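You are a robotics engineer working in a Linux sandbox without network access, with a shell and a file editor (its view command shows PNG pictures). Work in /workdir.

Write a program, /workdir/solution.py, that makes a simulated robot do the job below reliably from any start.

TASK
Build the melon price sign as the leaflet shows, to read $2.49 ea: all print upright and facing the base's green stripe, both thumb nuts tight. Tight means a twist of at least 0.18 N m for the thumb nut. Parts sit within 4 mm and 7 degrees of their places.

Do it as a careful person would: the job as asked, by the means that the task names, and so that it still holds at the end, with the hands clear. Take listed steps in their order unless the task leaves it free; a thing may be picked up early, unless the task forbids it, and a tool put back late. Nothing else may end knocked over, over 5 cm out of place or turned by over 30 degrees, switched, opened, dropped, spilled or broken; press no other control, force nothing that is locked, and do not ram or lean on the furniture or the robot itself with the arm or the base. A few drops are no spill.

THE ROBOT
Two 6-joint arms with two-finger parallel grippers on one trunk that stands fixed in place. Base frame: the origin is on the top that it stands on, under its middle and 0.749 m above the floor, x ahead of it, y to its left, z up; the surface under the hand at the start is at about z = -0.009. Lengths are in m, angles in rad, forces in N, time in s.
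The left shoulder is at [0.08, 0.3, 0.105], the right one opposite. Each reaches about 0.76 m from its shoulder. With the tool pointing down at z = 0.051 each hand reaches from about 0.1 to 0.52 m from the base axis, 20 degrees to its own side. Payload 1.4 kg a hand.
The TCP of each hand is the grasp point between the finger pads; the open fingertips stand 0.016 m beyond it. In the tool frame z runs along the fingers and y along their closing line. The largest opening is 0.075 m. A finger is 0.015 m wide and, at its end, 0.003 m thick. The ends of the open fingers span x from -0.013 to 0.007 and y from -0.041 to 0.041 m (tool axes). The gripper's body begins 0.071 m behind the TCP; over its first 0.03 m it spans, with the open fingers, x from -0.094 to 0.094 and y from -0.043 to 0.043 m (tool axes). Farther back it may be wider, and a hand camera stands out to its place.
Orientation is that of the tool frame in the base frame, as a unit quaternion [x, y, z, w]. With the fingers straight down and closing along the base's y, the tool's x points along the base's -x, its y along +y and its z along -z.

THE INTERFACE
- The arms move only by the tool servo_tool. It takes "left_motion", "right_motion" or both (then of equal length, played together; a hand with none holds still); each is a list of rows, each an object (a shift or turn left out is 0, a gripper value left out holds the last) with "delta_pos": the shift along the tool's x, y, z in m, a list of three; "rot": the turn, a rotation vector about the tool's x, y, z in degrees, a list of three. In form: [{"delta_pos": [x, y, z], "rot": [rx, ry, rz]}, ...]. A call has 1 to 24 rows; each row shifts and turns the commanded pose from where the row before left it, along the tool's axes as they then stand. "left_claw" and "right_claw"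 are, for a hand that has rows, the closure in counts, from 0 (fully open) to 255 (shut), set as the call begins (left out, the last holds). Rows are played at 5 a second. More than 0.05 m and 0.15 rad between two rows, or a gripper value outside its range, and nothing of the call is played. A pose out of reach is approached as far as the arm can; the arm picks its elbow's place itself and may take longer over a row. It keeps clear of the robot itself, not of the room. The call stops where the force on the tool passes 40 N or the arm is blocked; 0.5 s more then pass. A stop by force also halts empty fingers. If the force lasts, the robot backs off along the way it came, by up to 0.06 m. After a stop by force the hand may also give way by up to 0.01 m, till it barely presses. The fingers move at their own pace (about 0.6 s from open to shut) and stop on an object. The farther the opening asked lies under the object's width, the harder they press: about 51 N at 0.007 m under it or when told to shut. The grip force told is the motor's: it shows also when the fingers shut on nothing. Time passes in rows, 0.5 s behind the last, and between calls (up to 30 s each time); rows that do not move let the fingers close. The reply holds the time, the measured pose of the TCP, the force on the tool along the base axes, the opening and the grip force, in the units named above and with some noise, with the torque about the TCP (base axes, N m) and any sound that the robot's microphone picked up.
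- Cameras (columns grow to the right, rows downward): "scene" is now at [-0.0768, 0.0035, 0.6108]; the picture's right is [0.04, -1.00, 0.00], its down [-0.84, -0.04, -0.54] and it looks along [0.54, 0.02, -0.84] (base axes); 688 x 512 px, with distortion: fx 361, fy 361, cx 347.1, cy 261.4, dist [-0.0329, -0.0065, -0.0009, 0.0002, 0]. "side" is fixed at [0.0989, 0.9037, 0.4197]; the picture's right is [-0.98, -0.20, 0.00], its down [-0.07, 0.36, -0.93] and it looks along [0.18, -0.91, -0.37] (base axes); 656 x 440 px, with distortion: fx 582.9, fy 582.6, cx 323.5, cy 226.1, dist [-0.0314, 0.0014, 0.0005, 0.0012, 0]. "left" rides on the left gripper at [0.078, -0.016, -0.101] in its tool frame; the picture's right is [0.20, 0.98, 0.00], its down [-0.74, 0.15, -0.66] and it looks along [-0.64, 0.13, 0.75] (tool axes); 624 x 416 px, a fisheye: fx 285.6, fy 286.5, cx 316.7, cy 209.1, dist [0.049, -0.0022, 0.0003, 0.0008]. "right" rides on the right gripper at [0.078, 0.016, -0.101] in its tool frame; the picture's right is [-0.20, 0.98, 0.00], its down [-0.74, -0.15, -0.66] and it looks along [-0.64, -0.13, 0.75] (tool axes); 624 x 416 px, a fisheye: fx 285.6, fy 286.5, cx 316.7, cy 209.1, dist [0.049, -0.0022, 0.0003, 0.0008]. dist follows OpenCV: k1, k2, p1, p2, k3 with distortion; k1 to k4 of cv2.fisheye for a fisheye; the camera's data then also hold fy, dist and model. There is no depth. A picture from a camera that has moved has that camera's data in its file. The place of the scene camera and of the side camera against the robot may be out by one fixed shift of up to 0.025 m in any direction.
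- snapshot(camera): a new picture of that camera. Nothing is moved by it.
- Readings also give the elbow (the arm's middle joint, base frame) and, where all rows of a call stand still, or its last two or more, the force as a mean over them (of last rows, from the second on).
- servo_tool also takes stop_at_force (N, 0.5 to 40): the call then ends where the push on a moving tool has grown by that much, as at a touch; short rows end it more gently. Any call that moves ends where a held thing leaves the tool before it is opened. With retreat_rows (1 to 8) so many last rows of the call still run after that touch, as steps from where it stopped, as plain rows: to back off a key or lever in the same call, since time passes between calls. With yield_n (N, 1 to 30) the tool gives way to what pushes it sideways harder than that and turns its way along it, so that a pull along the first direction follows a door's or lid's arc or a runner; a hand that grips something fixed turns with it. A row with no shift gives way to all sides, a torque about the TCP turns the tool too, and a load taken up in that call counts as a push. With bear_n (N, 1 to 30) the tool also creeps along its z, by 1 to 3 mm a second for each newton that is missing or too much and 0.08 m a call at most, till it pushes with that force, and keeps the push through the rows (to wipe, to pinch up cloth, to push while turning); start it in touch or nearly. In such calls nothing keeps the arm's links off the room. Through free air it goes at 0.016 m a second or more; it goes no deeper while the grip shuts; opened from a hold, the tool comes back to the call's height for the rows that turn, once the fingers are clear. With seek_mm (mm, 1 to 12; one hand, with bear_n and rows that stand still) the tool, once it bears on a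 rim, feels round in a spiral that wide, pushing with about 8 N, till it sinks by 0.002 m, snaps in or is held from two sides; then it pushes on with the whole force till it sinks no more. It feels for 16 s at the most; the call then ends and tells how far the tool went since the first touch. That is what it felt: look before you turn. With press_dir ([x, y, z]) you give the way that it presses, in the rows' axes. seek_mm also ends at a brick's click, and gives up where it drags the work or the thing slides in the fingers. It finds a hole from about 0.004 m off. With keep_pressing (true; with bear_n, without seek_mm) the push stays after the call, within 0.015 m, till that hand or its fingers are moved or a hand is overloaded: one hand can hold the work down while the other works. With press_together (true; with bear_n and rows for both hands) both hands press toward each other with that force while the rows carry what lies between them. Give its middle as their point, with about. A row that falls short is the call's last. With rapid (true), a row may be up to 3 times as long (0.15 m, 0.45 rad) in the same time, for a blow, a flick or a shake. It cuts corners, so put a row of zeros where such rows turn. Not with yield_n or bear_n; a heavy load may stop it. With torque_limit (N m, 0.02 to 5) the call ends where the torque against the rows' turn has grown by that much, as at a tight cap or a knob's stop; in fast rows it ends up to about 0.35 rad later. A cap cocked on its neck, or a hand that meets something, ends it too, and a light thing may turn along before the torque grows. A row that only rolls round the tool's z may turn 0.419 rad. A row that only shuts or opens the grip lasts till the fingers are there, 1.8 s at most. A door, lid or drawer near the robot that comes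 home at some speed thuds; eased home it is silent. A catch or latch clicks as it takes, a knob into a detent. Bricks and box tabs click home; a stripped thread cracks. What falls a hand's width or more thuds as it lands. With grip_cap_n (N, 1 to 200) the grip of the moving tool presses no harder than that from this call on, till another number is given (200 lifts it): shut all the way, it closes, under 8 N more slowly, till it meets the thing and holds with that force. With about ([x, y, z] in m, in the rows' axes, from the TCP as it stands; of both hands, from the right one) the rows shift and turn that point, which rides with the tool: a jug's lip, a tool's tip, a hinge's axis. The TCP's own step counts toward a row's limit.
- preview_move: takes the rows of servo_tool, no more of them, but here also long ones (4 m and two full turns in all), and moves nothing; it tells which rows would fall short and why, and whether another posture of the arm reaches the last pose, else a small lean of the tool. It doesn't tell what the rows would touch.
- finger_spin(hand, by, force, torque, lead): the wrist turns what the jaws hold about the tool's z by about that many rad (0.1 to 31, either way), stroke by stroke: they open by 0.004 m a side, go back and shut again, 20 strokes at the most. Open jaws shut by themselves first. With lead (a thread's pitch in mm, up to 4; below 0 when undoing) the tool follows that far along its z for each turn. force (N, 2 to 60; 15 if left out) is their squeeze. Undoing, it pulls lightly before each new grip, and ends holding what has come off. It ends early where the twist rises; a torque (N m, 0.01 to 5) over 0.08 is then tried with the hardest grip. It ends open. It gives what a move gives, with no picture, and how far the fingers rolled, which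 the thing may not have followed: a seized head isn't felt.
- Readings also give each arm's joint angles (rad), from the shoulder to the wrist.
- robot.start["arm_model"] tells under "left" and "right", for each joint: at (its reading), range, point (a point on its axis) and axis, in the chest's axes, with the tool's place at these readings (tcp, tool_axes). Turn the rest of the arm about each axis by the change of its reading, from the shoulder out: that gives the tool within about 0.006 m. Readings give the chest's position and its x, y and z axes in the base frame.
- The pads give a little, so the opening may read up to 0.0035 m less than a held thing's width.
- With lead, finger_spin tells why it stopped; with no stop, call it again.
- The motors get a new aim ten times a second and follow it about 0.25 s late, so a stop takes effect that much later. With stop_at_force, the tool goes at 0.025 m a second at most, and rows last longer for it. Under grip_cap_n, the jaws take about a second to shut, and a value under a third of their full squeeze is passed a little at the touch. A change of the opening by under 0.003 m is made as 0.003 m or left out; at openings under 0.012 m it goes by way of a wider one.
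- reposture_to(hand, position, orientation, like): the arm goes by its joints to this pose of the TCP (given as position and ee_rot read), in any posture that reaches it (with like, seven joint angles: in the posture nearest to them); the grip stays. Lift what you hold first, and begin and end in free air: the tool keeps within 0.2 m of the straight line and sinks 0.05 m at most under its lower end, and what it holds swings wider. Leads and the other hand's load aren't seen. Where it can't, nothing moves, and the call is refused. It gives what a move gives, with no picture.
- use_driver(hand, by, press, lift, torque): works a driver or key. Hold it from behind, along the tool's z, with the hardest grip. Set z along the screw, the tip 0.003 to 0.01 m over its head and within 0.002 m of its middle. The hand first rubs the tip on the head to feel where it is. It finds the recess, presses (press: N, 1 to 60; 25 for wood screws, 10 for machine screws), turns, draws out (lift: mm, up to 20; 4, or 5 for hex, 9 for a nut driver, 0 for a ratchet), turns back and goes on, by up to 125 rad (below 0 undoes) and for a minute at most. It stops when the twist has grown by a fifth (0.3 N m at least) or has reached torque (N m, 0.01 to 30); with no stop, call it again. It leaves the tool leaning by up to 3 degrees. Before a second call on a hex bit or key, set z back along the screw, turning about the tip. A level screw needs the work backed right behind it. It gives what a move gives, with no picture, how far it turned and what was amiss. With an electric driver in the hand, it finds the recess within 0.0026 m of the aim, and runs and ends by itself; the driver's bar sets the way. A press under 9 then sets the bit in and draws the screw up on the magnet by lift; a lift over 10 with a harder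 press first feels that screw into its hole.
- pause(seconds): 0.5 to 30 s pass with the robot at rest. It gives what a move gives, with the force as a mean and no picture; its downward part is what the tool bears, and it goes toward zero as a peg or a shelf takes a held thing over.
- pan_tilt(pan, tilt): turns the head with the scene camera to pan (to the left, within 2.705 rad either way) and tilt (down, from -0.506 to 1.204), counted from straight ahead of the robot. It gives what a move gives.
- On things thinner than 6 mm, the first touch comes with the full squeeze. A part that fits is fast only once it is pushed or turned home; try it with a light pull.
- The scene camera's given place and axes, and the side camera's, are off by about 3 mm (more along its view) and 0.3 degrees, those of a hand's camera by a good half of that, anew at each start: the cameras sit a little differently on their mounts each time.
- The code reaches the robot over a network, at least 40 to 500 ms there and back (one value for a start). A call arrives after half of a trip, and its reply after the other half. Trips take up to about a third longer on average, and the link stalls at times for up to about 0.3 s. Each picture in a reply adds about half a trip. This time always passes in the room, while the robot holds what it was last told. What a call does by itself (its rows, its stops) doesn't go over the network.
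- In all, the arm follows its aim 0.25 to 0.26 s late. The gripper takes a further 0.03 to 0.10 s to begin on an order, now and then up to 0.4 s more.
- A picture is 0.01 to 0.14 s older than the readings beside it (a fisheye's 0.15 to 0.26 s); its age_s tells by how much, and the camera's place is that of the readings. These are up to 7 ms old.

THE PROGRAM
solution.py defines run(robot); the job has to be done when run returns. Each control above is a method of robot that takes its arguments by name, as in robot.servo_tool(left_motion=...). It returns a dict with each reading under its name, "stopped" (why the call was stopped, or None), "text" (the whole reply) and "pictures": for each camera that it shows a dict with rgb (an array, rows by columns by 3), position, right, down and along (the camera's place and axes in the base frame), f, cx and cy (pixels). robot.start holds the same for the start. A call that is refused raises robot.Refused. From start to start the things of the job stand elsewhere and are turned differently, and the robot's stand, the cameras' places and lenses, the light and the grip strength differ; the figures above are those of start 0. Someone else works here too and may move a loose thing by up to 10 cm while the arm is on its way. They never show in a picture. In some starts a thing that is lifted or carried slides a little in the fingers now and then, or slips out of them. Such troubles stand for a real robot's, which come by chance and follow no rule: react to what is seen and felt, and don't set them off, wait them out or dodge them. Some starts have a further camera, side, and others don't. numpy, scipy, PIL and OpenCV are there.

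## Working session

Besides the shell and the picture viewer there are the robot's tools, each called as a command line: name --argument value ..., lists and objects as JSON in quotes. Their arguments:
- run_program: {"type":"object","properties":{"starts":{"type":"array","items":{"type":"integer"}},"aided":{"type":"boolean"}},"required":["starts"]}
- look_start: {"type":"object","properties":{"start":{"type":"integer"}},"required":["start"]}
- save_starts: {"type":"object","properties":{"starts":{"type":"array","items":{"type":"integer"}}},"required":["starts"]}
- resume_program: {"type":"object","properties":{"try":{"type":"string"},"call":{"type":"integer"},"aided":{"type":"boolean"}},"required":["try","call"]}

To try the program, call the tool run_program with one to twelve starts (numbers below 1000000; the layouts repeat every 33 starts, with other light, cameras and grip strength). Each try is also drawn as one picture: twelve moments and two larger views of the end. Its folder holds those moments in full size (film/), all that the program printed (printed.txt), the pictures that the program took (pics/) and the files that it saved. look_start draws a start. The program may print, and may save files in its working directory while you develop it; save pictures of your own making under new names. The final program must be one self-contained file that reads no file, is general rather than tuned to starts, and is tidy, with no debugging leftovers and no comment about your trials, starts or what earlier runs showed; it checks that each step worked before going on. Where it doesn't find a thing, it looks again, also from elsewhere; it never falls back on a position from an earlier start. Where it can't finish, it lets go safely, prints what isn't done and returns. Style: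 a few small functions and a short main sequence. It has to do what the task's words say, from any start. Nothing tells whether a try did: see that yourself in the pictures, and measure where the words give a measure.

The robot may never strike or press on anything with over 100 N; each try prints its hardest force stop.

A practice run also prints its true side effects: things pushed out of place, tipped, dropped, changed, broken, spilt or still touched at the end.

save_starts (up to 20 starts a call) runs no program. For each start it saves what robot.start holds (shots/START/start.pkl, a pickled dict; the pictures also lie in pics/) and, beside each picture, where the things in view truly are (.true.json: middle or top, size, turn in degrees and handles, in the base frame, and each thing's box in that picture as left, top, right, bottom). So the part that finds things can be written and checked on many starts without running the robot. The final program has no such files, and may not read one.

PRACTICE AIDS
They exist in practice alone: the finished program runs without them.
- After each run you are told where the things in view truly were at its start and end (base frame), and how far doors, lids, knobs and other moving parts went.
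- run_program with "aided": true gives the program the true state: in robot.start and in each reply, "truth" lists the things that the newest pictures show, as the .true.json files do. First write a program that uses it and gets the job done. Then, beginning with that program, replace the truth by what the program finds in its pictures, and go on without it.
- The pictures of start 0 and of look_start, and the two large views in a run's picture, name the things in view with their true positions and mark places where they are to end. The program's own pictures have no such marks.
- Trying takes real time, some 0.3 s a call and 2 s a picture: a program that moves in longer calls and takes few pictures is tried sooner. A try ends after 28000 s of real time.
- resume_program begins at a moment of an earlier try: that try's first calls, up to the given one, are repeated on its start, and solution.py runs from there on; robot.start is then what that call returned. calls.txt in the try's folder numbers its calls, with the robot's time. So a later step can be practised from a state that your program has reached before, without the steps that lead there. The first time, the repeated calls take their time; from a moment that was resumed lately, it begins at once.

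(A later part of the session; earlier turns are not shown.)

```bash
cd /workdir; sed -n 1,330p src/h_task.py
```

```text
# ---------------------------------------------------------------- taking and handing over

def approach(arm, part, grasp, opening):
    """Goes to the part and closes in on it by sight, until it is between the open fingers."""
    open_to(arm, opening)
    near, halfway, _, far = way_out(arm, part.pose() @ grasp)
    travel(arm, arm.joints(part.pose() @ grasp @ far))
    for stop, tolerance in ((far, .002), (halfway, .002), (near, .002), (np.eye(4), .001)):
        if look(arm, part).lacks(part, .2 if arm.other().held() else .4):
            raise Astray(f'the {part.name} is not where it was')
        settle(arm, lambda: part.pose() @ grasp @ stop, tolerance)


def close_on(arm, part, width):
    arm.grip(0, wait=4)
    note('GRIP', arm.opening * 1000)
    if not max(.001, width - .006) < arm.opening < width + .002:
        let_go(arm, width)
        raise Astray(f'the {part.name} is not between the fingers')


def take_hold(arm, part, grasp, width, lean=np.eye(4)):
    approach(arm, part, grasp @ lean, min(width + SPARE, .075))
    close_on(arm, part, width)
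    slip = untwist(inv(arm.pose()) @ part.pose() @ grasp) * [1, 0, 1, 0, 1, 0]
    part.attach(arm, twist(slip) @ inv(grasp), doubt(.5, .7, grasp))
    part.loosen(part.slide(1, 1.5))


def deepened(arm, job, grasp, width):
    """A grasp close to the ground, lowered until the fingertips touch down or would be in the way at the seat."""
    pose = job.part.pose()
    grasps = inv(pose) @ shift(z=-np.arange(0, .006, .0005)) @ pose @ grasp
    touching = Room(arm, [job.part]).clearance(arm.joints(pose @ grasps @ job.lean), width) < -.0003
    cost = handling_cost(arm, job.part, job.way(job.turn, job.tip), grasps, np.full(len(grasps), width))
    return grasps[np.argmax(touching | (cost > cost[0] + 5)) * touching.any()]


def pick(arm, job, grasp, width):
    part = job.part
    job.picks.append((arm, grasp))
    make_way(arm.other(), [arm.joints(part.pose() @ grasp @ job.lean @ STANDOFF)])
    part.homes = [(part.parent, part.local(), 2 * part.play())]
    part.loosen(part.play())
    take_hold(arm, part, deepened(arm, job, grasp, width), width, job.lean)
    for T in (shift(z=.008) @ arm.pose(), above(arm, arm.pose(), .03, .06)):
        steer(arm, T, pace=.15)
    job.picks.clear()
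    look(arm, part)


def hold_out(arm, part):
    """Holds the part between the arms with its front toward the other hand's side."""
    places = np.vstack([meeting_places(arm.cell) for _ in range(3)])
    tools, room = places @ inv(part.local()), Room(arm, postures=[])
    cost = strain(room, [(tools, np.full(len(tools), arm.opening))]) + places[:, :3, 1] @ [-1, -2 * SIDE[arm.hand], 2]
    q = arm.joints(tools[np.argsort(cost)[:40]])
    q = q[np.argmax(np.minimum(room.clearance(q, arm.opening, True), .04))]
    make_way(arm.other(), [q])
    travel(arm, q)


def find_in_hand(part):
    """Finds anew, with both cameras, how a held part sits between the fingers."""
    arm = part.parent
    hold_out(arm, part)
    photos = close_ups(arm.cell, (arm.pose() @ PAD)[:3, 3]) + [Photo(arm)]
    pivots = PAD @ turn('y', np.linspace(-.9, .9, 13)) @ inv(PAD)
    slips = [pivot @ part.rest @ shift(z=z) for z in (0, -.008, .008, -.016) for pivot in pivots]
    choose(photos, part, [(arm, T, part.slide(5, 4)) for T in [part.local(), *slips]], detail=.25, least=.4)


def hand_over(arm, part, grasp, width):
    """The arm takes the part out of the other hand."""
    giver, places = arm.other(), np.vstack([meeting_places(arm.cell) for _ in range(3)])
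    hold, openings = places @ inv(part.local()), np.full(len(places), width + SPARE)
    cost = strain(Room(arm, [part], []), [(places @ grasp, openings), (places @ grasp @ STANDOFF, openings)])
    cost += strain(Room(giver, postures=[]), [(hold, openings), (hold @ STANDOFF, openings)])
    places, hold, cost = (a[np.isfinite(cost)] for a in (places, hold, cost))
    if not len(places):
        raise Setback(f'no place to hand over the {part.name}')
    gap = np.minimum(Room(giver, postures=[]).clearance(giver.joints(hold), giver.opening, True),
                     Room(arm, [part], []).clearance(arm.joints(places @ grasp @ STANDOFF), width + SPARE))
    cost += (np.maximum(.05 - gap, 0) / .015) ** 2 + .3 * norm(giver.joints(hold) - giver.q, axis=1)
    meeting = giver.joints(hold[np.argmin(cost)])
    make_way(arm, [meeting])
    travel(giver, meeting)
    look(giver, part)
    take_hold(arm, part, grasp, width)
    let_go(giver, giver.opening)
    look(arm, part)


def let_go(arm, width):
    arm.grip(width + SPARE, wait=3)
    steer(arm, arm.pose() @ way_out(arm, arm.pose())[-1])


def put_down(arm):
    """Sets the held part on a free patch of the table, if possible where both arms reach it; upright if it stands well."""
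    cell, part, room = arm.cell, arm.held(), Room(arm, postures=[])
    x, y, yaw = cell.random.uniform([.14, -.5, -PI], [.5, .5, PI], (3000, 3)).T
    spots = cell.table.pose() @ shift(x, y) @ turn('z', yaw)
    if part.shape not in (NUT, BAR):
        spots = spots @ shift(z=max(apply(part.local(), part.shape.points)[:, 2].max(), .016)) @ DOWN @ part.local()
    tools, openings = spots @ inv(part.local()), np.full(len(spots), arm.opening + SPARE)
    cost = strain(room, [(shift(z=z) @ tools, openings) for z in (.004, LIFT)])
    room.poses, room.halves = room.poses[1:], room.halves[1:]
    space = room.gaps(apply(spots, part.shape.points), 0).min(1)
    cost += np.where(space > .015, .3 / np.clip(space, .015, .1), np.inf)
    cost += sum(40 * np.maximum(np.hypot(x - .06, y - .3 * s) - .42, 0) for s in SIDE.values())
    if not np.isfinite(cost.min()):
        raise Setback(f'no room to put down the {part.name}')
    spot, tool = spots[np.argmin(cost)], tools[np.argmin(cost)]
    make_way(arm.other(), [arm.joints(tool)])
    travel(arm, arm.joints(shift(z=LIFT) @ tool))
    settle(arm, lambda: shift(z=.006) @ tool, .002)
    steer(arm, shift(z=-.003) @ tool, pace=.1)
    part.attach(cell.table, inv(cell.table.pose()) @ spot, doubt([3, 3, 0], [0, 0, 2]))
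    let_go(arm, arm.opening)
    look(arm)


def choose_twin(cell, job):
    """Of two like parts that are still to be had, lets the job take the handier one."""
    def cost():
        try:
            return job.cost if plan(cell, job)[-1] is not cell.table else 100
        except Setback:
            return np.inf

    def swap():
        a.__dict__, b.__dict__ = b.__dict__, a.__dict__
        a.name, b.name = b.name, a.name

    a, b = job.part, cell.things[job.part.name.replace(' 1', ' 2')]
    if a is not b and a.parent not in cell.arms:
        before = cost()
        swap()
        if cost() > before:
            swap()


def fetch(cell, job):
    """Gets the part into the hand that can seat it."""
    for _ in range(8):
        if job.part.unread and job.part.parent in cell.arms:
            hold_out(job.part.parent, job.part)
            find_front(cell, job.part)
            continue
        (arm, *grip), *rest = plan(cell, job)
        if job.part.parent is not arm:
            pick(arm, job, *grip)
        elif not rest:
            return arm
        elif rest[0] is cell.table:
            job.relays += 1
            put_down(arm)
        else:
            hand_over(arm.other(), job.part, *rest[0][1:])
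    raise Setback(f'no hand can seat the {job.part.name}')


# ---------------------------------------------------------------- seating

THREAD = .005
TIPS = (.22, -.22, .12, -.12, 0)
SLANTS = (.052, -.052)


class Job:
    """A part and its way in: marks are where its two ends enter, as (thing, x, z); depth is how far it then sinks.

    It comes down from the height rise, keeping aside along x from the part next to it, at one of the turns
    about its upright axis, and leaning sideways by one of the tips."""

    def __init__(self, part, marks, half, depth, rise=.02, aside=0., turns=(0,), tips=(0,)):
        self.part, self.marks, self.half, self.depth = part, marks, half, depth
        self.rise, self.aside, self.manners = rise, aside, list(itertools.product(turns, tips))
        self.turn, self.tip, self.lean, self.anchor, self.long = 0, 0, LEANS[0], None, half > .1
        self.cameras, self.chain, self.picks, self.tried, self.relays, self.unseen = [], [], [], [], 0, 0

    def mouth(self, end=0):
        """The frame where the end -1 or 1 of the part, or its middle, enters."""
        frames = [host.pose() @ shift(x, 0, z) for host, x, z in self.marks]
        a, b = (T[:3, 3] for T in frames)
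        y = np.cross(frames[0][:3, 2] + frames[1][:3, 2], b - a)
        axes = np.transpose([b - a, y, np.cross(b - a, y)])
        T = shift(*(a + b + end * (b - a)) / 2)
        T[:3, :3] = axes / norm(axes, axis=0)
        return T

    def seat(self):
        return self.mouth() @ shift(z=-self.depth)

    def place(self):
        """The part's seat as (host, pose on it, doubt)."""
        host = self.marks[0][0].root() if self.long else self.marks[0][0]
        local = inv(host.pose()) @ self.seat()
        return host, shift(z=local[2, 3]) if self.long else local, self.part.play()

    def seated(self):
        return self.part.parent is self.place()[0] and all(norm(self.miss(end) + self.depth * UP) < .0045 for end in (-1, 1))

    def way(self, angle, tip):
        """Poses that the hand has to take the part through; less is asked of a grasp that is already made."""
        held, corner = self.part.parent in self.part.cell.arms, np.sign(tip) * self.half
        swings = [turn('z', a) @ shift(z=z) for a in (-.6, .6) for z in (-THREAD, 0)] * (self.part.shape is NUT and not held)
        tipped = [shift(corner, 0, self.depth + z) @ turn('y', tip) @ shift(-corner)
                  for z in (.002 * held - .006, .009) if tip]
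        lifted = shift(self.aside, 0, self.depth + np.array([.009, self.rise]))
        return self.seat() @ np.array([shift(z=.002 * held), *swings, *tipped, *lifted]) @ turn('z', angle)

    def reluctance(self, arm, grasps, angle, tip):
        """Cost of tipping the part less than is best or away from the camera, and of doing again what has not worked."""
        blind = tip * self.long * (turn('z', angle) @ grasps @ arm.camera.local())[:, 0, 3] < 0
        return 40 * (self.manners[0][1] - abs(tip)) + 2 * blind + 5 * self.tried.count((arm, tip))

    def foot(self, end=0):
        return turn('z', -self.turn) @ shift(end * self.half)

    def miss(self, end=0):
        """Where that end of the part is against its mouth."""
        return (inv(self.mouth(end)) @ self.part.pose() @ self.foot(end))[:3, 3]

    def tool(self, offset, end=0):
        """The tool pose that holds that end at an offset from its mouth."""
        return self.mouth(end) @ offset @ inv(self.part.local() @ self.foot(end))


def watch(job, sought=None):
    """Looks at the part and its seat, both of which may have given a little."""
    arm = job.cameras[0]
    if arm.held():
        job.part.loosen(job.part.slide(.2, .3))
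    shake(arm.cell)
    guide(job)
    photos = [look(camera, sought) for camera in job.cameras]
    guide(job)
    note('   ..', job.miss(-1) * 1000, job.miss(1) * 1000, arm.cell.last[arm.hand + '_contact_force'])
    job.unseen = max(0, job.unseen + (1 if seen_share(photos, job.part) < .55 else -1))
    return photos


def guide(job):
    """Takes in that an end which has entered is held in line by its slot."""
    for end, (host, _, _) in zip((-1, 1), job.marks):
        point, (_, normal, _, origin) = (job.part.pose() @ job.foot(end))[:3, 3], host.pose()[:3].T
        offset = normal @ (point - origin)
        if job.miss(end)[2] < -.004 and abs(offset) < .004:
            host.belief.impose(normal @ (point_sway(job.part, point) - point_sway(host, point)), offset, .0007)


def shake(cell):
    """The parts of the sign may have rocked in their seats, or come back to rest."""
    for part in cell.load_of(cell.things['base'])[1:]:
        cell.belief.blur(part.at, .8 * part.play(), keep=.6)


def miss_sway(job):
    """How the part's two ends shift against their mouths with the uncertain numbers, weighted by what matters most."""
    rows = []
    for end, (host, _, _) in zip((-1, 1), job.marks):
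        point = job.mouth(end)[:3, 3]
        rows.append((job.mouth()[:3, :3] * [.7, 1, .5]).T @ (point_sway(job.part, point) - point_sway(host, point)))
    return np.vstack(rows)


def call_watcher(arm, job):
    """Brings the other camera to watch the part go in."""
    postures = [arm.joints(job.tool(shift(z=z)) @ back) for z in (.006, -job.depth) for back in (np.eye(4), STANDOFF)]
    things = [job.part] + arm.cell.load_of(arm.cell.things['base'])
    if take_view(arm.other(), things, job.mouth()[:3, 3], miss_sway(job), postures + [arm.q]):
        job.cameras.append(arm.other())


def held_up(arm, job, offset, end=0):
    """How far an end of the part stays over the offset, apart from what the arm trails by while it feels no push."""
    trail = np.clip(arm.pose()[2, 3] - job.tool(offset, end)[2, 3], 0, .006) * (arm.push < 3.5)
    return job.miss(end)[2] - offset[2, 3] - trail


def enter(arm, job, end, slant):
    """Lines an end of the part up over its mouth and lowers it; tells whether it went in."""
    def hover(height):
        steer(arm, job.tool(shift(z=height) @ slant, end))
        learn(arm, job.tool(shift(z=height if height > .002 else job.miss(end)[2]) @ slant, end))

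    def astray():
        misses = np.array([job.miss(e) - slant[:3, 3] for e in ([end] if end else [-1, 1])])
        return np.abs(misses * [.4 if end else 1, 1, 0]).max()

    def check():
        watch(job)
        if astray() > .0045 or norm((job.mouth() - job.anchor)[:2, 3]) > .007:
            raise Astray(f'the {job.part.name} drags on its seat')

    for _ in range(4):
        for _ in range(3):
            hover(.003)
            if astray() < .0006:
                break
        check()
        if job.unseen > 5:
            raise Astray(f'the {job.part.name} has shifted in the hand')
        if job.miss(end)[2] > .01:
            raise Setback(f'the {job.part.name} is caught on the way to its seat')
        if astray() < .0008:
            break
    height = min(job.miss(end)[2], .003)
    while job.miss(end)[2] > -min(.003, 1.2 * job.half * abs(job.tip) or 1):
        if held_up(arm, job, shift(z=height) @ slant, end) > (.004 if end else .007):
            return False
        height -= .002
        note('down', height * 1000)
        hover(height)
        check()
    return True


def push_home(arm, job):
    """Pushes the part down to its seat, rocking it where it sticks."""
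    angle = min(.04, .0015 / job.half)
    for rock in [np.eye(4)] + [turn(axis, s * a) for axis, a in zip('zyx', (angle, angle, .04)) for s in (1, -1)]:
        height = job.miss()[2]
        while held_up(arm, job, shift(z=height) @ rock) < .007 and job.miss()[2] > -job.depth - .002:
            height = min(height, job.miss()[2]) - (.012 if height > .02 - job.depth else .004)
            steer(arm, job.tool(shift(z=height) @ rock), pace=.15)
```

```bash
cd /workdir; sed -n 331,640p src/h_task.py
```

```text
            note('push', height * 1000, job.miss() * 1000)
            if job.long:
                watch(job)
        steer(arm, shift(z=-.001) @ arm.pose())
        watch(job)
        if job.miss()[2] < .003 - job.depth:
            break
    if not all(-.008 - job.depth < job.miss(end)[2] < -.55 * job.depth for end in (-1, 1)):
        raise Setback(f'the {job.part.name} sticks')


def release(arm, job):
    """Lets go of the part in its seat and checks by its edges and its colour that it stays there."""
    part, short = job.part, job.miss()[2] > .003 - job.depth
    part.attach(*job.place())
    part.loosen(doubt([0, 0, 5 * short], 0))
    job.turn = 0
    let_go(arm, arm.opening)
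    found, expected = np.sum([tally(photo, part) for photo in watch(job)], 0)
    if (found + 1 < expected * [.45, .3 * (part.shape is not POST)]).any():
        lose(arm.cell, job)
        raise Astray(f'the {part.name} did not stay in its place')
    if not job.seated():
        raise Setback(f'the {part.name} is not fully down')
    note('SITS', job.miss(-1) * 1000, job.miss(1) * 1000)


def bring(arm, job):
    """Carries the part over its seat, where both cameras see it."""
    def overhead():
        return above(arm, job.tool(shift(job.aside)), .01, job.rise)

    make_way(arm.other(), [arm.joints(job.tool(shift(z=z))) for z in (0, job.rise)])
    travel(arm, arm.joints(overhead()))
    job.cameras, job.unseen = [arm], 0
    if watch(job, job.part)[0].lacks(arm.cell.things['base']):
        raise Astray('the base is not where it was')
    call_watcher(arm, job)
    watch(job, job.part)
    job.anchor = job.mouth()
    settle(arm, overhead, .002)


def put_in(arm, job, ends, slants):
    """Lowers the part and lets these ends enter one after the other, each at its slant."""
    steer(arm, job.tool(shift(job.aside, 0, .009) @ slants[0], ends[0]), pace=.2)
    watch(job)
    for end, slant in zip(ends, slants):
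        note('STEP', end)
        if not any(enter(arm, job, end, slant) for _ in range(4)):
            raise Setback(f'the {job.part.name} does not go in')


def press_corner(arm, job, end, angle):
    """Keeps the corner that is in against the end of its slot while the part takes this slant."""
    tool = job.tool(shift(.0015 * end, 0, -.007) @ turn('y', angle), end)
    arm.bias = arm.bias * ((arm.joints(tool) - arm.q) * np.sign(arm.bias) > -.004)
    steer(arm, tool, pace=.15)
    watch(job)


def tip_in(arm, job):
    """Puts a topper's tab in corner first, slides it to the end of the slot and rights it."""
    end, angles = np.sign(job.tip), np.linspace(job.tip, 0, 4)
    for angle, next_angle in zip(angles, angles[1:]):
        if job.miss(end)[2] > -.001:
            job.tip = angle
            put_in(arm, job, [end], [shift(-.003 * end) @ turn('y', angle)])
            press_corner(arm, job, end, angle)
        press_corner(arm, job, end, next_angle)


def straighten(arm, job):
    """Draws the frame upright by the held topper; within its play it stays as it was pushed."""
    for drawn in range(5):
        base = arm.cell.things['base'].pose()
        lean = (inv(base) @ job.mouth())[1, 3]
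        note('LEAN', lean * 1000)
        if abs(lean) < (.0014 if drawn else .002):
            break
        tool = shift(*-lean * base[:3, 1]) @ arm.pose()
        steer(arm, shift(z=-.003) @ tool, pace=.15)
        learn(arm, tool)
        watch(job)
    if drawn:
        settle(arm, lambda: job.tool(shift(z=-job.depth)), .0013)


def seat(arm, job):
    bring(arm, job)
    job.tried.append((arm, job.tip))
    if job.long:
        ends = np.sign(job.tip) * np.array([1, -1])
        put_in(arm, job, ends, shift(-.002 * ends * (job.part.shape is not BAR)) @ turn('y', job.tip))
    elif job.tip:
        tip_in(arm, job)
    else:
        put_in(arm, job, [0], [np.eye(4)])
    push_home(arm, job)
    if job.part.shape in (MELON, STAR):
        straighten(arm, job)
    release(arm, job)


# ---------------------------------------------------------------- tightening

NUT_RANGE = (.154, .161)
STROKE_STEP = .12
TIGHT = .36


def longest_stroke(cell, nut):
    """The arm, the grasp and the angles about the stud for the longest clockwise stroke."""
    angles, strokes = np.arange(PI, -2 * PI, -STROKE_STEP), []
    for arm, tilt in itertools.product(cell.arms, np.radians(range(15, 41, 5))):
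        grasp, room = shift(z=.013 + .0025 * tilt) @ turn('y', -tilt) @ DOWN @ inv(PAD), Room(arm, [nut], [])
        tools = [nut.pose() @ shift(z=z - nut.local()[2, 3]) @ turn('z', angles) @ grasp for z in NUT_RANGE]
        cost = strain(room, [(T, np.full(len(T), .04)) for T in tools])
        for good, stretch in itertools.groupby(range(len(angles)), lambda k: cost[k] < 5):
            stretch = list(stretch)
            if good and len(stretch) > 4:
                strokes.append((min(len(stretch), 20) - 12 * tilt, arm, grasp, angles[stretch][:22]))
    if not strokes:
        raise Setback(f'no hand can turn the {nut.name}')
    return max(strokes, key=first)[1:]


def swing(arm, nut, grasp, angles, **options):
    q = arm.joints(nut.pose() @ turn('z', angles) @ grasp)
    return arm.drive(q[1:] + lead(arm, q[:-1], q[1:]), **options)


def swung(arm, nut, grasp, angles):
    """How many of the angles of a stroke the hand has passed."""
    return np.argmin(norm(arm.joints(nut.pose() @ turn('z', angles) @ grasp) - arm.q, axis=1))


def pull_tight(arm, nut, grasp, angles):
    """Turns on in small steps until the twist has been high enough twice running; tells whether it was."""
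    twists = [0]
    for angle in np.arange(angles[swung(arm, nut, grasp, angles)], angles[-1], -.03):
        swing(arm, nut, shift(z=-.002) @ grasp, np.array([angle + .03, angle]))
        twists.append(arm.torque)
        if min(twists[-2:]) > TIGHT:
            break
    note('twists', 100 * np.array(twists))
    return min(twists[-2:]) > TIGHT


def tighten(cell, job):
    """Runs the nut down its stud stroke by stroke, until it holds the full twist right from a fresh grip."""
    nut, snug = job.part, False
    arm, grasp, angles = longest_stroke(cell, nut)
    note('STROKES', arm.hand, np.degrees(np.ptp(angles)), np.degrees(np.arccos(-grasp[2, 2])))
    make_way(arm.other(), arm.joints(nut.pose() @ turn('z', angles[::3]) @ grasp))
    job.cameras, start = [arm], turn('z', angles[0]) @ grasp
    approach(arm, nut, turn('z', angles[len(angles) // 2]) @ grasp, .04)
    for _ in range(80):
        swing(arm, nut, grasp, angles[max(swung(arm, nut, grasp, angles), 1)::-1])
        watch(job)
        settle(arm, lambda: nut.pose() @ start, .0015, 2)
        close_on(arm, nut, NUT.size[0])
        resists = snug or not swing(arm, nut, shift(z=-.001) @ grasp, angles, torque_limit=.2)
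        pulled = resists and pull_tight(arm, nut, grasp, angles)
        turned = swung(arm, nut, grasp, angles) * STROKE_STEP
        tight, snug, sunk = snug and pulled and turned < .4, arm.torque > .2, turned / (2 * PI) * MM
        note('STROKE', turned, nut.local()[2, 3] * 1000, arm.torque, cell.last[arm.hand + '_contact_force'])
        nut.attach(nut.parent, shift(STUD * MM, 0, np.clip(nut.local()[2, 3] - sunk, *NUT_RANGE)), doubt(.3, [.3, .3, 0]))
        arm.grip(.04)
        if tight:
            let_go(arm, NUT.size[0])
            if job.miss()[2] > -job.depth - THREAD / 2:
                raise Setback(f'the {nut.name} binds before it is down')
            return
    raise Setback(f'the {nut.name} does not get tight')


# ---------------------------------------------------------------- the job

def jobs_of(things):
    base, bar, posts = things['base'], things['cross bar'], [things['post 1'], things['post 2']]

    def into(name, host, x, half, depth, **options):
        marks = [(host, x + end * half, host.shape.size[2]) for end in (-1, 1)]
        return Job(things[name], marks, abs(half), depth, **options)

    jobs = [into(f'tile {sign}', base, .041 * (i - 2), .018, .012, rise=.07, aside=.007)
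            for i, sign in enumerate(['$', '2.', '4', '9', 'ea'])]
    jobs += [into(f'post {i}', base, -.116 * s, .012 * s, .019, rise=.07, aside=-.009) for i, s in ((1, 1), (2, -1))]
    jobs += [Job(things[name], [(post, .0057, .143) for post in posts], .1103, depth, rise=.03, tips=SLANTS)
             for name, depth in (('origin strip', .0665), ('name panel', .049))]
    jobs += [Job(bar, [(post, STUD * MM, .167) for post in posts], .119, .024, turns=(0, PI), tips=SLANTS)]
    jobs += [Job(things[f'nut {i + 1}'], [(post, STUD * MM + x, .167) for x in (-MM, MM)], MM, .0075,
                 turns=np.radians(range(0, 360, 30))) for i, post in enumerate(posts)]
    toppers = [into(name, bar, x, .012, .009, tips=TIPS) for name, x in (('melon topper', -.045), ('star topper', .045))]
    foot = min((arm.foot for arm in base.cell.arms), key=lambda T: norm(T[:3, 3] - things['star topper'].middle()))
    return jobs + sorted(toppers, key=lambda job: job.marks[0][1] * (inv(base.pose()) @ foot)[0, 3])


def lose(cell, job):
    """Gives up the part's place; it may be back where it came from, in its seat or anywhere on the table."""
    job.part.homes, job.part.fallen, job.turn = job.part.homes[:1] + [job.place()], True, 0
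    job.part.attach(cell.table, AWAY, doubt(0, 0))


def regroup(cell, job):
    """After a setback: feels whether the part is still held, and if so draws it out of its seat."""
    arm = job.part.parent
    if arm in cell.arms:
        arm.grip(0, wait=4)
        if arm.opening < .001:
            return lose(cell, job)
        job.part.loosen(job.part.slide(3, 3))
        look(arm, job.part)
        if norm(job.miss()[:2]) < .025 and job.miss()[2] < .012:
            steer(arm, above(arm, shift(z=-job.miss()[2]) @ arm.pose(), .012, .03), pace=.15)


def fit(cell, job):
    for thing in (cell.things['base'], job.part):
        if len(thing.unread) > 1:
            find_front(cell, thing)
    if not job.seated():
        choose_twin(cell, job)
        seat(fetch(cell, job), job)
    if job.part.shape is NUT:
        tighten(cell, job)


def persist(cell, job):
    """Fits one part, trying again after setbacks; tells whether it went without any."""
    trouble = None
    for attempt in range(10):
        try:
            if trouble:
                regroup(cell, job)
                park_both(cell)
                job.part.fallen |= isinstance(trouble, Astray) and attempt > 1
                if isinstance(trouble, Astray) or attempt % 3 == 0 or job.part.lost():
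                    take_stock(cell, [cell.things['base'], job.part])
                    if job.part.parent in cell.arms:
                        find_in_hand(job.part)
                    elif job.part.fallen and job.part.parent is not cell.table:
                        inspect(cell, [job])
            fit(cell, job)
            return not trouble
        except Setback as setback:
            print(f'{job.part.name}: {setback}')
            note('SETBACK', setback)
            trouble = setback
    raise trouble


def inspect(cell, jobs):
    """Returns the jobs whose parts aren't seen where they were left, and looks for these elsewhere."""
    photos = survey(cell, NARROW_VIEWS + WIDE_VIEWS)
    take_stock(cell, [cell.things['base']], photos)
    for photo in photos:
        with photo:
            photo.match_all()
    note('INSPECT', np.array([100 * seen_share(photos, job.part) for job in jobs]))
    missing = [job for job in jobs if seen_share(photos, job.part) < .45]
    for job in missing:
        home = job.part.parent, job.part.rest, 2 * job.part.play()
        lose(cell, job)
        job.part.homes.append(home)
        if not search(photos, job.part):
            job.part.attach(*home)
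    return missing


def build(cell, jobs):
    """Works the list off. After setbacks and at the end it looks the sign over and fits again what has come out."""
    done = []
    while jobs:
        smooth = persist(cell, jobs[0])
        done.append(jobs.pop(0))
        missing = [] if smooth and jobs else inspect(cell, done)
        for job in missing:
            persist(cell, job)
    if missing:
        jobs += inspect(cell, missing)
    if jobs:
        raise Setback('not seen in place at the end')


def withdraw(arm):
    """Leaves the hand empty and clear of everything."""
    try:
        if arm.held():
            put_down(arm)
        make_way(arm, [arm.other().q])
    except Setback as setback:
        print(f'The {arm.hand} hand stays where it is: {setback}')


def run(robot):
    cell, jobs = Cell(robot), []
    try:
        explore(cell)
        jobs = jobs_of(cell.things)
        build(cell, jobs)
        print('The sign is built.')
    except (Setback, robot.Refused) as reason:
        print(f'Not done ({reason}):', ', '.join(job.part.name for job in jobs) or 'the whole sign')
    for arm in sorted(cell.arms, key=lambda arm: not arm.held()):
        withdraw(arm)
```

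```bash
cd /workdir; while pgrep -f dry.py >/dev/null; do sleep 10; done; cat /tmp/dryall.txt
```

```text
Still running in the background as job /tmp/bash_jobs.1000/acebca0a6d4f (pid 3054).
```

```bash
cat /tmp/dryall.txt; echo; head -c 1500 /tmp/dry0.txt; cat /workdir/dev/dry.py | head -80
```

```text
0  2  4  6  8  10  12  14  16  18  20  22  24  26  28  30  32  1  3  5  7  9  11  13  15  17  19  21  23  25  27  29  31  
0 view 4.4 $:l-25 2.:l-20 4:l-20 9:l-20 ea:l-20 post1:l-53 post1:l-25>r-140>l-40 post1:l-53 post2:l-20 view 3.7 origi:r-20 namep:r-25 cross:r-25 nut1:r-20 nut1:r-20 nut1:r-20 r144/14 nut2:l-20 l123/14 melon:l-25 start:l-25 sim 1046 s, cpu 94 s
2 view 4.3 $:r-10 2.:r-20 4:r-20 9:r-20 ea:r-20 post1:l-25 post1:l-25 post1:l-25 post2:r-45>l-120>r20 post2:r-45>l-120>r20 post2:l-120>r20 view 3.3 origi:r30 namep:r10 namep:r10>l-160>r-30 namep:l-160>r-30 cross:r-35 nut1:r-20 nut1:r-20 nut1:r-20 r130/14 nut2:r-20 r144/14 start:r-25 melon:l-40 sim 1093 s, cpu 98 s
4 view 4.6 $:r-10 2.:r-15 4:r-10 9:l5>r-140>l-30 9:l5>r-140>l-30 9:r-140>l-30 ea:l-10>r140>l-68 ea:l-10>r-120>l-20 ea:r-120>l-20 post1:r-45>l-140>r-20 post1:r-30 post1:r-30 post2:l-25 view 4.7 origi:r30 namep:r-53>l-45 namep:r-52>l-40 cross:r-30 nut1:l-15>T nut1:r-35 nut1:r-35 r96/19 nut2:l-25 r123/14 start:l-25>r160>l-68 start:l-25>r160>l-45 start:r160>l-60 melon:r-25>l180>r-35 melon:r-25>l-160>r-35 melon:l-160>r-35 sim 1237 s, cpu 109 s
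6 view 3.9 $:l5>r-120>l-20 $:l5>r-120>l-20 $:r-120>l-20 2.:r-30>l-140>r-5 2.:r-30>l-140>r0 2.:l-140>r0 4:l-5 9:r-45>l-160>r-5 9:r-45>l-120>r-10 9:l-120>r-20 ea:l-5 post1:l-25 post1:l-25 post1:l-25 post2:l-20 view 2.8 origi:r-20 namep:r-20 cross:r-20 nut1:r-20 nut1:r-20 nut1:r-20 r144/14 nut2:r-20 l144/14 melon:l0>r-120>l-25 melon:l0>r-120>l-25 melon:r-120>l-25 start:l-20 sim 1177 s, cpu 110 s
8 view 4.3 $:l-15 2.:l-20 4:r-20 9:r-30 ea:r-30 post1:l-20 post1:l-20 post1:l-20 post2:r-40>l-120>r-1"""Kinematic dry run: ideal arm, no pictures."""
exec(open("/workdir/dev/lib.py").read())
import traceback
os.chdir('/tmp');exec(open('/workdir/dev/hooks.py').read())
class Sim:
    class Refused(Exception): pass
    def __init__(s,n):
        s.start=load(n);s.start['truth']=truth(n);c=Cell(Fake(n));s.T={a.hand:a.aim for a in c.arms};s.w={h:.075 for h in SIDE};s.t=0;s.calls=0;s.q={a.hand:a.q for a in c.arms}
    def reply(s):
        r=dict(stopped=None,time=s.t,text='');s.calls+=1
        for h in SIDE:
            c=joints_for(h,s.T[h]);q=s.q[h]=np.clip(s.q[h],c-FRICTION*.8,c+FRICTION*.8);k=SIDE[h]
            r.update({h+'_joint angles':[-k*q[0],q[1],0,q[2],q[3],k*q[4]+PI/2,k*q[5]],h+'_position':links(h,q)[-1][:3,3],h+'_grip_width':s.w[h],h+'_wrist_torque':[0.,0,0],h+'_contact_force':[0,0,0]})
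        return r
    def pause(s,seconds): s.t+=seconds;return s.reply()
    def servo_tool(s,**k):
        for h in SIDE:
            for r in k.get(h+'_motion',[]):
                assert norm(r['delta_pos'])<=.05 and np.radians(norm(r.get('rot',0)))<=.15,r
                s.T[h]=s.T[h]@twist(np.r_[r['delta_pos'],np.radians(r.get('rot',[0,0,0]))]);s.t+=.2
            if h+'_claw' in k: s.w[h]=.075*(1-k[h+'_claw']/255) or s.width
        s.t+=.7;return s.reply()
class Blind(View):
    def __init__(s,arm): s.arm,s.cell=arm,arm.cell;s.expected=collections.defaultdict(lambda:50);s.found=s.expected;arm.cell.robot.t+=.8
    def share(s,t): return 1
    def lacks(s,t,k=0): return False
    def colours(s,t,p): return np.zeros(p.shape),np.ones(p.shape[:-1],bool)
def find_front(cell,thing): read_face(cell,thing);thing.unread=()
look=lambda arm,*a,**k:Blind(arm)
_th=close_on
def close_on(arm,part,width): arm.cell.robot.width=width;return _th(arm,part,width)
_sw=swing
def swing(arm,nut,*a,**k): _sw(arm,nut,*a,**k);nut.rest=shift(STUD*MM,0,.154);arm.torque=.5
def find_in_hand(p): pass
def tally(p,t): return [9,9],[9,9]
def push_home(arm,job): steer(arm,job.tool(shift(z=-job.depth)));return True
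align_cameras=None
def note(*a):
    if a[0]=='STROKES': print('%s%d/%d'%(a[1][0],a[2],a[3]),end=' ')
    if a[0]=='PLAN' and (cell.things[a[1]].parent not in cell.arms or len(a[4])>1): print(a[1].replace('tile ','').replace(' ','')[:5]+':'+'>'.join(h[0]+str(t) for h,_,t in a[4]),end=' ',flush=True)
for n in eval(sys.argv[1]):
    t=time.time();cell=Cell(Sim(n));cell.read(cell.robot.start);cell.belief.mean+=cell.belief.root()@np.random.default_rng(n+int(os.environ.get('SEED',0))).normal(size=len(cell.belief.mean));from_truth(cell);[a.drive([PARK]) for a in cell.arms];print(n,end=' ')
    for job in jobs_of(cell.things):
        try:
            if job.part.name in('tile $','origin strip'): x=cell.things['base'] if job.part.shape is TILE else job.part;print('view %.1f'%max([v[0] for a in cell.arms for v in (setattr(x,"unread",(-1,1)) or face_views(a,x))]),end=' ')
            try: fit(cell,job)
            except Setback as e: print('(%s)'%str(e)[:12],end=' ');park_both(cell);fit(cell,job)
        except Setback as e:
            tb=e.__traceback__
            while tb.tb_next: tb=tb.tb_next
            L=tb.tb_frame.f_locals;info=''
            if 'begin' in L: info=[[sorted(set(np.degrees(np.arctan2(L['poses'][np.isfinite(c),2,0],-L['poses'][np.isfinite(c),2,2])).round().astype(int).tolist())) for c in L[k]] for k in('begin','finish')];info=[[x[:1]+x[-1:] for x in y] for y in info]
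            if 'path' in L:
                a=L['arm'];g=Room(a).check(np.array([a.q,L['q']]),a.opening,True)[1];info=a.q,L['q'],g.min(1)*1000,g.argmin(1),g.shape[1]
            print('\n   !!',job.part.name,e,info,[f.name for f in traceback.extract_tb(e.__traceback__)[1:]]);b=cell.things['base'];job.part.attach(b,inv(b.pose())@job.seat(),doubt(1,1))
            for a in cell.arms: a.drive([PARK])
    print('sim %d s, cpu %d s'%(cell.robot.t,time.time()-t))
```

```bash
cd /workdir; cat src/d_vision.py
```

```text
# ---------------------------------------------------------------- measuring with edges

def camera_pose(picture):
    T = shift(*picture['position'])
    T[:3, :3] = Rotation.from_matrix(np.transpose([picture[k] for k in ('right', 'down', 'along')])).as_matrix()
    return T


def hidden(eye, points, thing, own):
    """Which points the thing hides from the eye; own marks those that lie on the thing itself."""
    found = np.zeros(len(points), bool)
    for T, half in thing.solids():
        origin, rays = (eye - T[:3, 3]) @ T[:3, :3], (points - eye) @ T[:3, :3] + 1e-12
        a, b = (-half + 2e-4 - origin) / rays, (half - 2e-4 - origin) / rays
        enter, leave = np.minimum(a, b).max(1), np.maximum(a, b).min(1)
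        found |= (0 < enter) & (enter < leave) & (np.where(own, leave, enter) < 1)
    return found


class View:
    """What a hand's camera is expected to show from where it is now."""

    def __init__(self, arm):
        self.arm, self.cell = arm, arm.cell
        self.data = arm.cell.robot.start['pictures'][arm.hand]
        self.postures = [(other.q, other.bend) for other in self.cell.arms]
        self.covers, self.eye = list(self.robot_covers()), arm.camera.pose()[:3, 3]

    def __enter__(self):
        """Within a with block the arms count as standing where they stood for this view."""
        now = [(other.q, other.bend) for other in self.cell.arms]
        for other, (other.q, other.bend) in zip(self.cell.arms, self.postures):
            other.wobble(1)
        self.postures = now
        return self

    def __exit__(self, *error):
        self.__enter__()

    def project(self, points):
        """Pixels of points given in the camera's frame."""
        zoom, dx, dy = self.cell.belief.mean[self.arm.lens]
        r = np.hypot(points[..., 0], points[..., 1]) + 1e-12
        angle = np.arctan2(r, points[..., 2])
        scale = self.data['f'] * (1 + zoom) * angle * np.polyval([*self.data['dist'][::-1], 1], angle ** 2) / r
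        return points[..., :2] * scale[..., None] + [self.data['cx'] + dx, self.data['cy'] + dy]

    def rays(self, pixels):
        """Directions in the camera's frame in which the pixels look."""
        offsets, table = (pixels - [self.data['cx'], self.data['cy']]) / self.data['f'], np.linspace(0, 1.4, 100)
        r = norm(offsets, axis=1) + 1e-9
        angle = np.interp(r, table * np.polyval([*self.data['dist'][::-1], 1], table ** 2), table)
        return np.c_[offsets * (np.sin(angle) / r)[:, None], np.cos(angle)]

    def robot_covers(self):
        """For the lens rim and each piece of the robot: the pixels it covers, and its bounding planes on the near side."""
        rim = np.ones(self.data['rgb'].shape[:2], np.uint8)
        cv2.circle(rim, (round(self.data['cx']), round(self.data['cy'])), round(1.14 * self.data['f']), 0, -1)
        rim[[0, -1]] = rim[:, [0, -1]] = 1
        yield rim, np.zeros((0, 3)), np.zeros(0)
        for arm in self.cell.arms:
            frames = inv(self.arm.camera.pose()) @ arm.frames(arm.q)
            for link, balls in arm_balls(arm.hand, arm.opening):
                points = apply(frames[link], (balls[:, None, :3] + balls[:, None, 3:] * SPHERE).reshape(-1, 3))
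                normals = SPHERE @ frames[link][:3, :3].T
                bounds = (points @ normals.T).max(0)
                points = points[points[:, 2] > np.maximum(.3 * norm(points, axis=1), .035)]
                if len(points) > 2:
                    hull = cv2.convexHull(self.project(points).round().astype(np.int32))
                    cover = cv2.polylines(cv2.fillConvexPoly(np.zeros_like(rim), hull, 1), [hull], True, 1, 4)
                    yield cover, normals[bounds < 0], bounds[bounds < 0] + .006 * (arm is self.arm and arm.opening < .008)

    def pixels(self, points):
        """Pixels of points of the room, and whether the robot leaves them in sight."""
        local = apply(inv(self.arm.camera.pose()), points)
        pixels, seen = self.project(local), np.ones(local.shape[:-1], bool)
        index = np.clip(pixels, 0, np.array(self.data['rgb'].shape[1::-1]) - 1).astype(int)
        for cover, normals, bounds in self.covers:
            covered = seen & (cover[index[..., 1], index[..., 0]] > 0)
            seen[covered] = (local[covered] @ normals.T > bounds - .001).any(1)
        return pixels, seen

    def in_sight(self, thing, points):
        """Pixels of points given in the thing's frame, and whether nothing but the thing itself hides them."""
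        points = apply(thing.pose(), points)
        pixels, seen = self.pixels(points)
        for other in self.cell.things.values():
            seen &= (other is thing) | ~hidden(self.eye, points.reshape(-1, 3), other, False).reshape(seen.shape)
        return pixels, seen

    def edges(self, things):
        """Visible edge samples: pixel, normal, kind, edge number, owner, pixel shift per uncertain number."""
        camera, camera_sway, found = self.arm.camera.pose(), self.arm.camera.sway(), []
        to_camera, eye = inv(camera), camera[:3, 3]
        for owner, thing in enumerate(things):
            T, edges = thing.pose(), thing.shape.edges
            points = apply(T, edges[:, :3])
            facing = (edges[:, 6:12].reshape(-1, 2, 3) @ ((eye - points) @ T[:3, :3])[..., None])[..., 0] > 0
            pixels, keep = self.pixels(points)
            keep &= facing.any(1) & ~(facing.all(1) & (edges[:, 12] == ROUND))
            for part in self.cell.load_of(thing)[1:]:
                filled = (np.abs(apply(inv(part.pose()), points)) <= part.shape.size / [2, 2, 1] + .003).all(1)
                keep &= ~(filled & (edges[:, 12] == HOLE))
            along = self.project(apply(to_camera @ T, edges[:, :3] + edges[:, 3:6])) - pixels
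            length = norm(along, axis=1) + 1e-9
            grain = np.hypot(1, .08 / norm(points - eye, axis=1))
            spacing = grain * (2 if thing.parent in self.cell.arms else 3.5)
            keep &= np.diff(np.floor(np.cumsum(np.minimum(length / spacing, 1) * keep)), prepend=0) > 0
            normals = along[:, ::-1] * [-1, 1] * (grain / length)[:, None]
            points, pixels, normals, grain = (values[keep] for values in (points, pixels, normals, grain[:, None]))
            nudged = self.project(apply(to_camera, points[:, None] + 1e-5 * np.eye(3))) - pixels[:, None]
            slope = (nudged @ normals[..., None])[..., 0] / 1e-5
            H = np.c_[slope, np.cross(points, slope)] @ (thing.sway() - camera_sway)
            H[:, self.arm.lens] = np.c_[((pixels - [self.data['cx'], self.data['cy']]) * normals).sum(1), normals]
            found.append(np.c_[points, pixels, normals, edges[keep, 12:], np.full(len(H), owner), H / grain ** 2])
        found = np.vstack(found)
        for thing in self.cell.things.values():
            if len(found):
                found = found[~hidden(eye, found[:, :3], thing, thing in things and found[:, 9] == things.index(thing))]
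        return found[:, 3:5], found[:, 5:7], *found[:, 7:10].T.astype(int), found[:, 10:]


SPHERE = np.array([p / norm(p) for p in itertools.product((-1, 0, 1), repeat=3) if any(p)])
SLIDES = np.kron([[-.008], [.008], [-.016], [.016]], [[0, 0, 1], [1, 0, 0]])


def best_fit(A, offsets, weights, starts, widths):
    """Soft matching of predicted edges to candidate offsets from many starts; returns the best."""
    for width in widths:
        pull = weights * np.exp(-.5 * ((offsets - (starts @ A.T)[..., None]) / width) ** 2)
        total = pull.sum(2) + .15
        trust, target = 1 - .15 / total, (pull * offsets).sum(2) / total
        stiffness = max(2 * width, 1) ** 2 * np.eye(A.shape[1]) + (A.T * trust[:, None]) @ A
        starts = np.linalg.solve(stiffness, (target @ A)[..., None])[..., 0]
    best = np.argmax(np.log(total).sum(1) - (starts ** 2).sum(1))
    return starts[best], trust[best], target[best] / (trust[best] + 1e-9)


class Photo(View):
    """A new picture of a hand's camera."""

    def __init__(self, arm):
        arm.cell.read(arm.cell.robot.pause(seconds=.5))
        super().__init__(arm)
        self.rgb = arm.cell.robot.snapshot(camera=arm.hand)['pictures'][arm.hand]['rgb']
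        self.light = cv2.GaussianBlur(255 * (self.rgb.astype(np.float32) / 255) ** 2.2, (0, 0), .6)
        self.expected, self.found, self.surprise = collections.Counter(), collections.Counter(), 0

    def colours(self, thing, points):
        """Colours at rows of points of the thing, and whether these are in sight."""
        pixels, seen = self.in_sight(thing, points)
        return log_colours(sample(cv2.GaussianBlur(self.rgb, (3, 3), .7), pixels)) - self.arm.wood, seen

    def contrasts(self, pixels, normals, kinds, reach):
        """Offsets and weights of the strongest steps in colour along each normal."""
        steps = np.arange(-reach - 1.5, reach + 1.6, .5)
        lines = pixels[:, None] + steps[:, None] * normals[:, None]
        side = normals[:, None, ::-1] * [1, -1]
        colour = np.mean([cv2.remap(self.light, (lines + k * side).astype(np.float32), None, cv2.INTER_LINEAR,
                                    borderMode=cv2.BORDER_REPLICATE) for k in range(-2, 3)], 0)
        change = colour[:, 2:] - colour[:, :-2]
        size = np.sqrt((change ** 2).mean(2)) * ((kinds[:, None] != HOLE) | (change.sum(2) > 0))
        a, b, c = size[:, :-2], size[:, 1:-1], size[:, 2:]
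        strength = ((b > a) & (b >= c)) * b / np.sqrt(colour[:, 2:-2].mean(2) + 20)
        offsets = steps[2:-2] + np.clip(.25 * (a - c) / np.minimum(a - 2 * b + c, -1e-6), -1, 1)
        best = np.arange(len(pixels))[:, None], np.argsort(-strength, 1)[:, :6 if reach > 5 else 2]
        return offsets[best], strength[best] ** 3 / (strength[best] ** 3 + .027)

    def match(self, things, least=.55):
        """Fits the edges of things to the picture; the belief keeps the fit if enough of them are there."""
        belief = self.cell.belief
        pixels, normals, kinds, numbers, owners, H = self.edges(things)
        if len(H) < 10:
            return 0
        prior, root = belief.mean, belief.root()
        widest = min(36, 3 * np.percentile(norm(H @ root, axis=1), 90) + 3)
        z = np.zeros(len(prior))
        for stage, reach in enumerate([r for r in (widest, widest / 4, widest / 10) if r > 2.5] + [2]):
            if stage:
                belief.mean = prior + root @ z
                pixels, normals, kinds, numbers, owners, H = self.edges(things)
                belief.mean = prior
                if len(H) < 10:
                    return 0
            A = H @ root
            offsets, weights = self.contrasts(pixels, normals, kinds, reach)
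            offsets += (A @ z)[:, None]
            some = slice(None, None, 1 + len(A) // 250 * (reach > 4))
            power, modes = (part[..., -24:] for part in np.linalg.eigh(A.T @ A / len(A)))
            scatter = self.cell.random.normal(size=(80 if reach > 10 else 25 if reach > 4 else 1, 24))
            scatter[0] = 0
            starts = z @ modes + scatter / np.sqrt(1 + bool(stage) * np.abs(power) * (4 / reach) ** 2)
            widths = np.geomspace(max(reach / 4.5, .8), max(reach / 24, .7), 8 if reach > 4 else 4)
            fit, trust, target = best_fit(A[some] @ modes, offsets[some], weights[some], starts, widths)
            z = modes @ fit
        worth = 1 / np.sqrt(3 + np.bincount(numbers)[numbers])
        for owner, thing in enumerate(things):
            self.expected[thing], self.found[thing] = worth @ (owners == owner), worth @ ((owners == owner) & (trust > .5))
        share, self.surprise = np.average(trust > .5, weights=worth), z @ z
        if share > least:
            weight = trust / (.2 + .06 * np.bincount(numbers, trust)[numbers])
            spread = inv(np.eye(len(z)) + A.T * weight @ A)
            belief.mean, belief.cov = prior + root @ spread @ (A.T * weight @ target), root @ spread @ root.T
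        return share

    def share(self, thing):
        return self.found[thing] / max(self.expected[thing], 3)

    def lacks(self, thing, least=.4):
        found, expected = (sum(counts[part] for part in self.cell.load_of(thing)) for counts in (self.found, self.expected))
        return expected > 8 and found < least * expected

    def match_loosely(self, thing, things, noise, jumps=(0,)):
        """Like match, but lets the thing have moved by a jump and the noise where that explains clearly more edges."""
        belief, outcomes = self.cell.belief, []
        prior = belief.mean, belief.cov
        for loose, jump in [(False, 0)] + [(True, jump) for jump in jumps]:
            belief.mean, belief.cov = prior
            thing.loosen(noise * loose)
            belief.mean[thing.at[:3]] += jump
            share = self.match(things)
            count = sum(self.expected[t] for t in things)
            missing = (1 - share) * count + loose * (.07 * count + 1.5) + .3 * self.surprise
            if not loose or (share > (.82 if np.any(jump) else .6) and count > .7 * outcomes[0][1]):
                outcomes.append((missing, count, belief.mean, belief.cov, self.expected.copy(), self.found.copy()))
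            if share > .88 or count < 8:
                break
        _, _, belief.mean, belief.cov, self.expected, self.found = min(outcomes, key=lambda outcome: outcome[0])
        if belief.mean is not outcomes[0][2]:
            note('   moved', getattr(thing, 'name', 'ARM'), np.array([o[:2] for o in outcomes]).ravel(), 1000 * (belief.mean - prior[0])[thing.at[:12]][-6:])

    def match_slid(self, thing):
        """Tries whether a held thing that fits poorly has slid a long way between the fingers."""
        if thing.parent in self.cell.arms and self.share(thing) < .85:
            self.match_loosely(thing, [thing], thing.slide(3, 3), SLIDES)

    def match_ends(self, thing):
        """Slides the strip along itself onto its lime colour; edges tell little about that."""
        (length, depth, height), belief = thing.shape.size, self.cell.belief
        x, shifts, eye = np.arange(-170, 171) * MM, np.arange(-45, 46) * MM, apply(inv(thing.pose()), self.eye)[0]
        colours, seen = self.colours(thing, np.stack(np.broadcast_arrays(x, [[-MM], [0], [MM]], height / 2), -1))
        overhang = np.abs(x - eye[0]) / max(abs(2 * eye[1] / depth), abs(2 * eye[2] / height - 1), 1)
        votes = seen.all(0) * np.clip(limeness(colours).max(0) / .12 - 1.8, -1, 1)
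        scores = (np.abs(x - shifts[:, None]) < length / 2 + overhang) @ votes - .2 * np.abs(shifts) / MM
        if scores.max() > max(scores[45] + 2, 35) and self.share(thing) > .55:
            note('   ends', thing.name, shifts[np.argmax(scores)] * 1000, scores.max(), scores[45])
            thing.loosen(doubt([2, 0, 0], 0))
            belief.mean[thing.at[0]] += shifts[np.argmax(scores)]
            self.match([thing])

    def match_arm(self):
        """Lets the arm be off by more than usual where that puts a whole picture right."""
        things = list(self.cell.things.values())
        if self.match(things, least=1) < .6 and sum(self.expected.values()) > 60:
            self.match_loosely(self.arm, things, 8 * np.diag(WOBBLE))
        self.expected, self.found = collections.Counter(), collections.Counter()

    def match_all(self):
        self.match_arm()
        roots = [thing for thing in self.cell.things.values() if thing.root() is thing]
        sizes = {thing: len(self.edges(self.cell.load_of(thing))[0]) for thing in roots}
        for thing in sorted(filter(sizes.get, roots), key=sizes.get, reverse=True):
            if thing.parent in self.cell.arms:
                self.match_loosely(thing, [thing], thing.slide(3, 4))
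            else:
                thing.loosen(thing.drift(.2, .03))
                self.match_loosely(thing, self.cell.load_of(thing), thing.drift(4, 2, askew=thing.fallen))
            for part in self.cell.load_of(thing)[1:]:
                if part.shape in (POST, BAR) and self.expected[part] > 8 and self.share(part) < .7:
                    self.match_loosely(part, [part], 5 * part.play())
        return self


def look(arm, sought=None):
    """Takes a picture and corrects the belief with all known things that it shows; searches wider for a sought one."""
    photo = Photo(arm).match_all()
    if sought:
        photo.match_slid(sought)
    if sought and sought.root() is not sought and photo.share(sought) < .7:
        photo.match_loosely(sought, [sought], 2 * sought.play())
    if sought and photo.lacks(sought) and sought.root().parent is arm.cell.table:
        photo.match_loosely(sought.root(), arm.cell.load_of(sought.root()), sought.root().drift(12, 3))
    if sought and sought.shape is STRIP and sought.parent is not arm.other():
        photo.match_ends(sought)
    return photo


def seen_share(photos, thing):
    """The share of the thing's edges that matched pictures have where they should be."""
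    return (sum(photo.found[thing] for photo in photos) + 1) / (sum(photo.expected[thing] for photo in photos) + 1)


def common_spots(photos):
    """Spots seen in two pictures: the numbers of both pictures and the two rays."""
    sift, matcher, spots, pairs = cv2.SIFT_create(1200, contrastThreshold=.02), cv2.BFMatcher(), [], []
    for photo in photos:
        keys, looks = sift.detectAndCompute(photo.rgb, 1 - np.max([cover for cover, *_ in photo.covers], 0))
        spots.append((photo.rays(np.reshape([key.pt for key in keys], (-1, 2))), looks))
    for (i, (rays, looks)), (j, (other_rays, other_looks)) in itertools.combinations(enumerate(spots), 2):
        if min(len(rays), len(other_rays)) > 2:
            forth, back = ({a.queryIdx: a.trainIdx for a, b in matcher.knnMatch(*two, 2) if a.distance < .72 * b.distance}
                           for two in ((looks, other_looks), (other_looks, looks)))
            found = [np.r_[i, j, rays[a], other_rays[b]] for a, b in forth.items()
                     if back.get(b) == a and rays[a] @ other_rays[b] < .9999]
            pairs += found[::1 + len(found) // 40]
    pairs = np.reshape(pairs, (-1, 8))
    return pairs[:, :2].T.astype(int), np.array([pairs[:, 2:5], pairs[:, 5:]])


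def align_cameras(photos):
    """Corrects the calibration of the arms so that the rays to a spot from different pictures meet."""
    belief, (numbers, rays) = photos[0].cell.belief, common_spots(photos)
    prior, root = belief.mean, belief.root()
    z = np.zeros(len(prior))
    for width in np.geomspace(.08, .005, 16):
        poses, sways = [], []
        for photo in photos:
            with photo:
                poses.append(photo.arm.camera.pose())
                sways.append(photo.arm.camera.sway() @ root)
        poses, sways = np.array(poses)[numbers], np.array(sways)[numbers]
        (a, b), eyes = (poses[..., :3, :3] @ rays[..., None])[..., 0], poses[..., :3, 3]
        moments = np.cross(eyes, [a, b])
        scale = norm(np.cross(eyes[1] - eyes[0], [a, b]), axis=(0, 2))
        miss = (a * moments[1] + b * moments[0]).sum(1) / scale
        slope = np.c_[np.cross(b, a), np.cross(moments[1], a) + np.cross(b, moments[0])] / scale[:, None]
        A = (slope[:, None] @ (sways[1] - sways[0]))[:, 0]
        weight = 1e4 / (1 + (miss / width) ** 4)
        spread = inv(np.eye(len(z)) + A.T * weight @ A)
        z = spread @ (A.T * weight @ (A @ z - miss))
        belief.mean = prior + root @ z
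    belief.cov = root @ spread @ root.T
```

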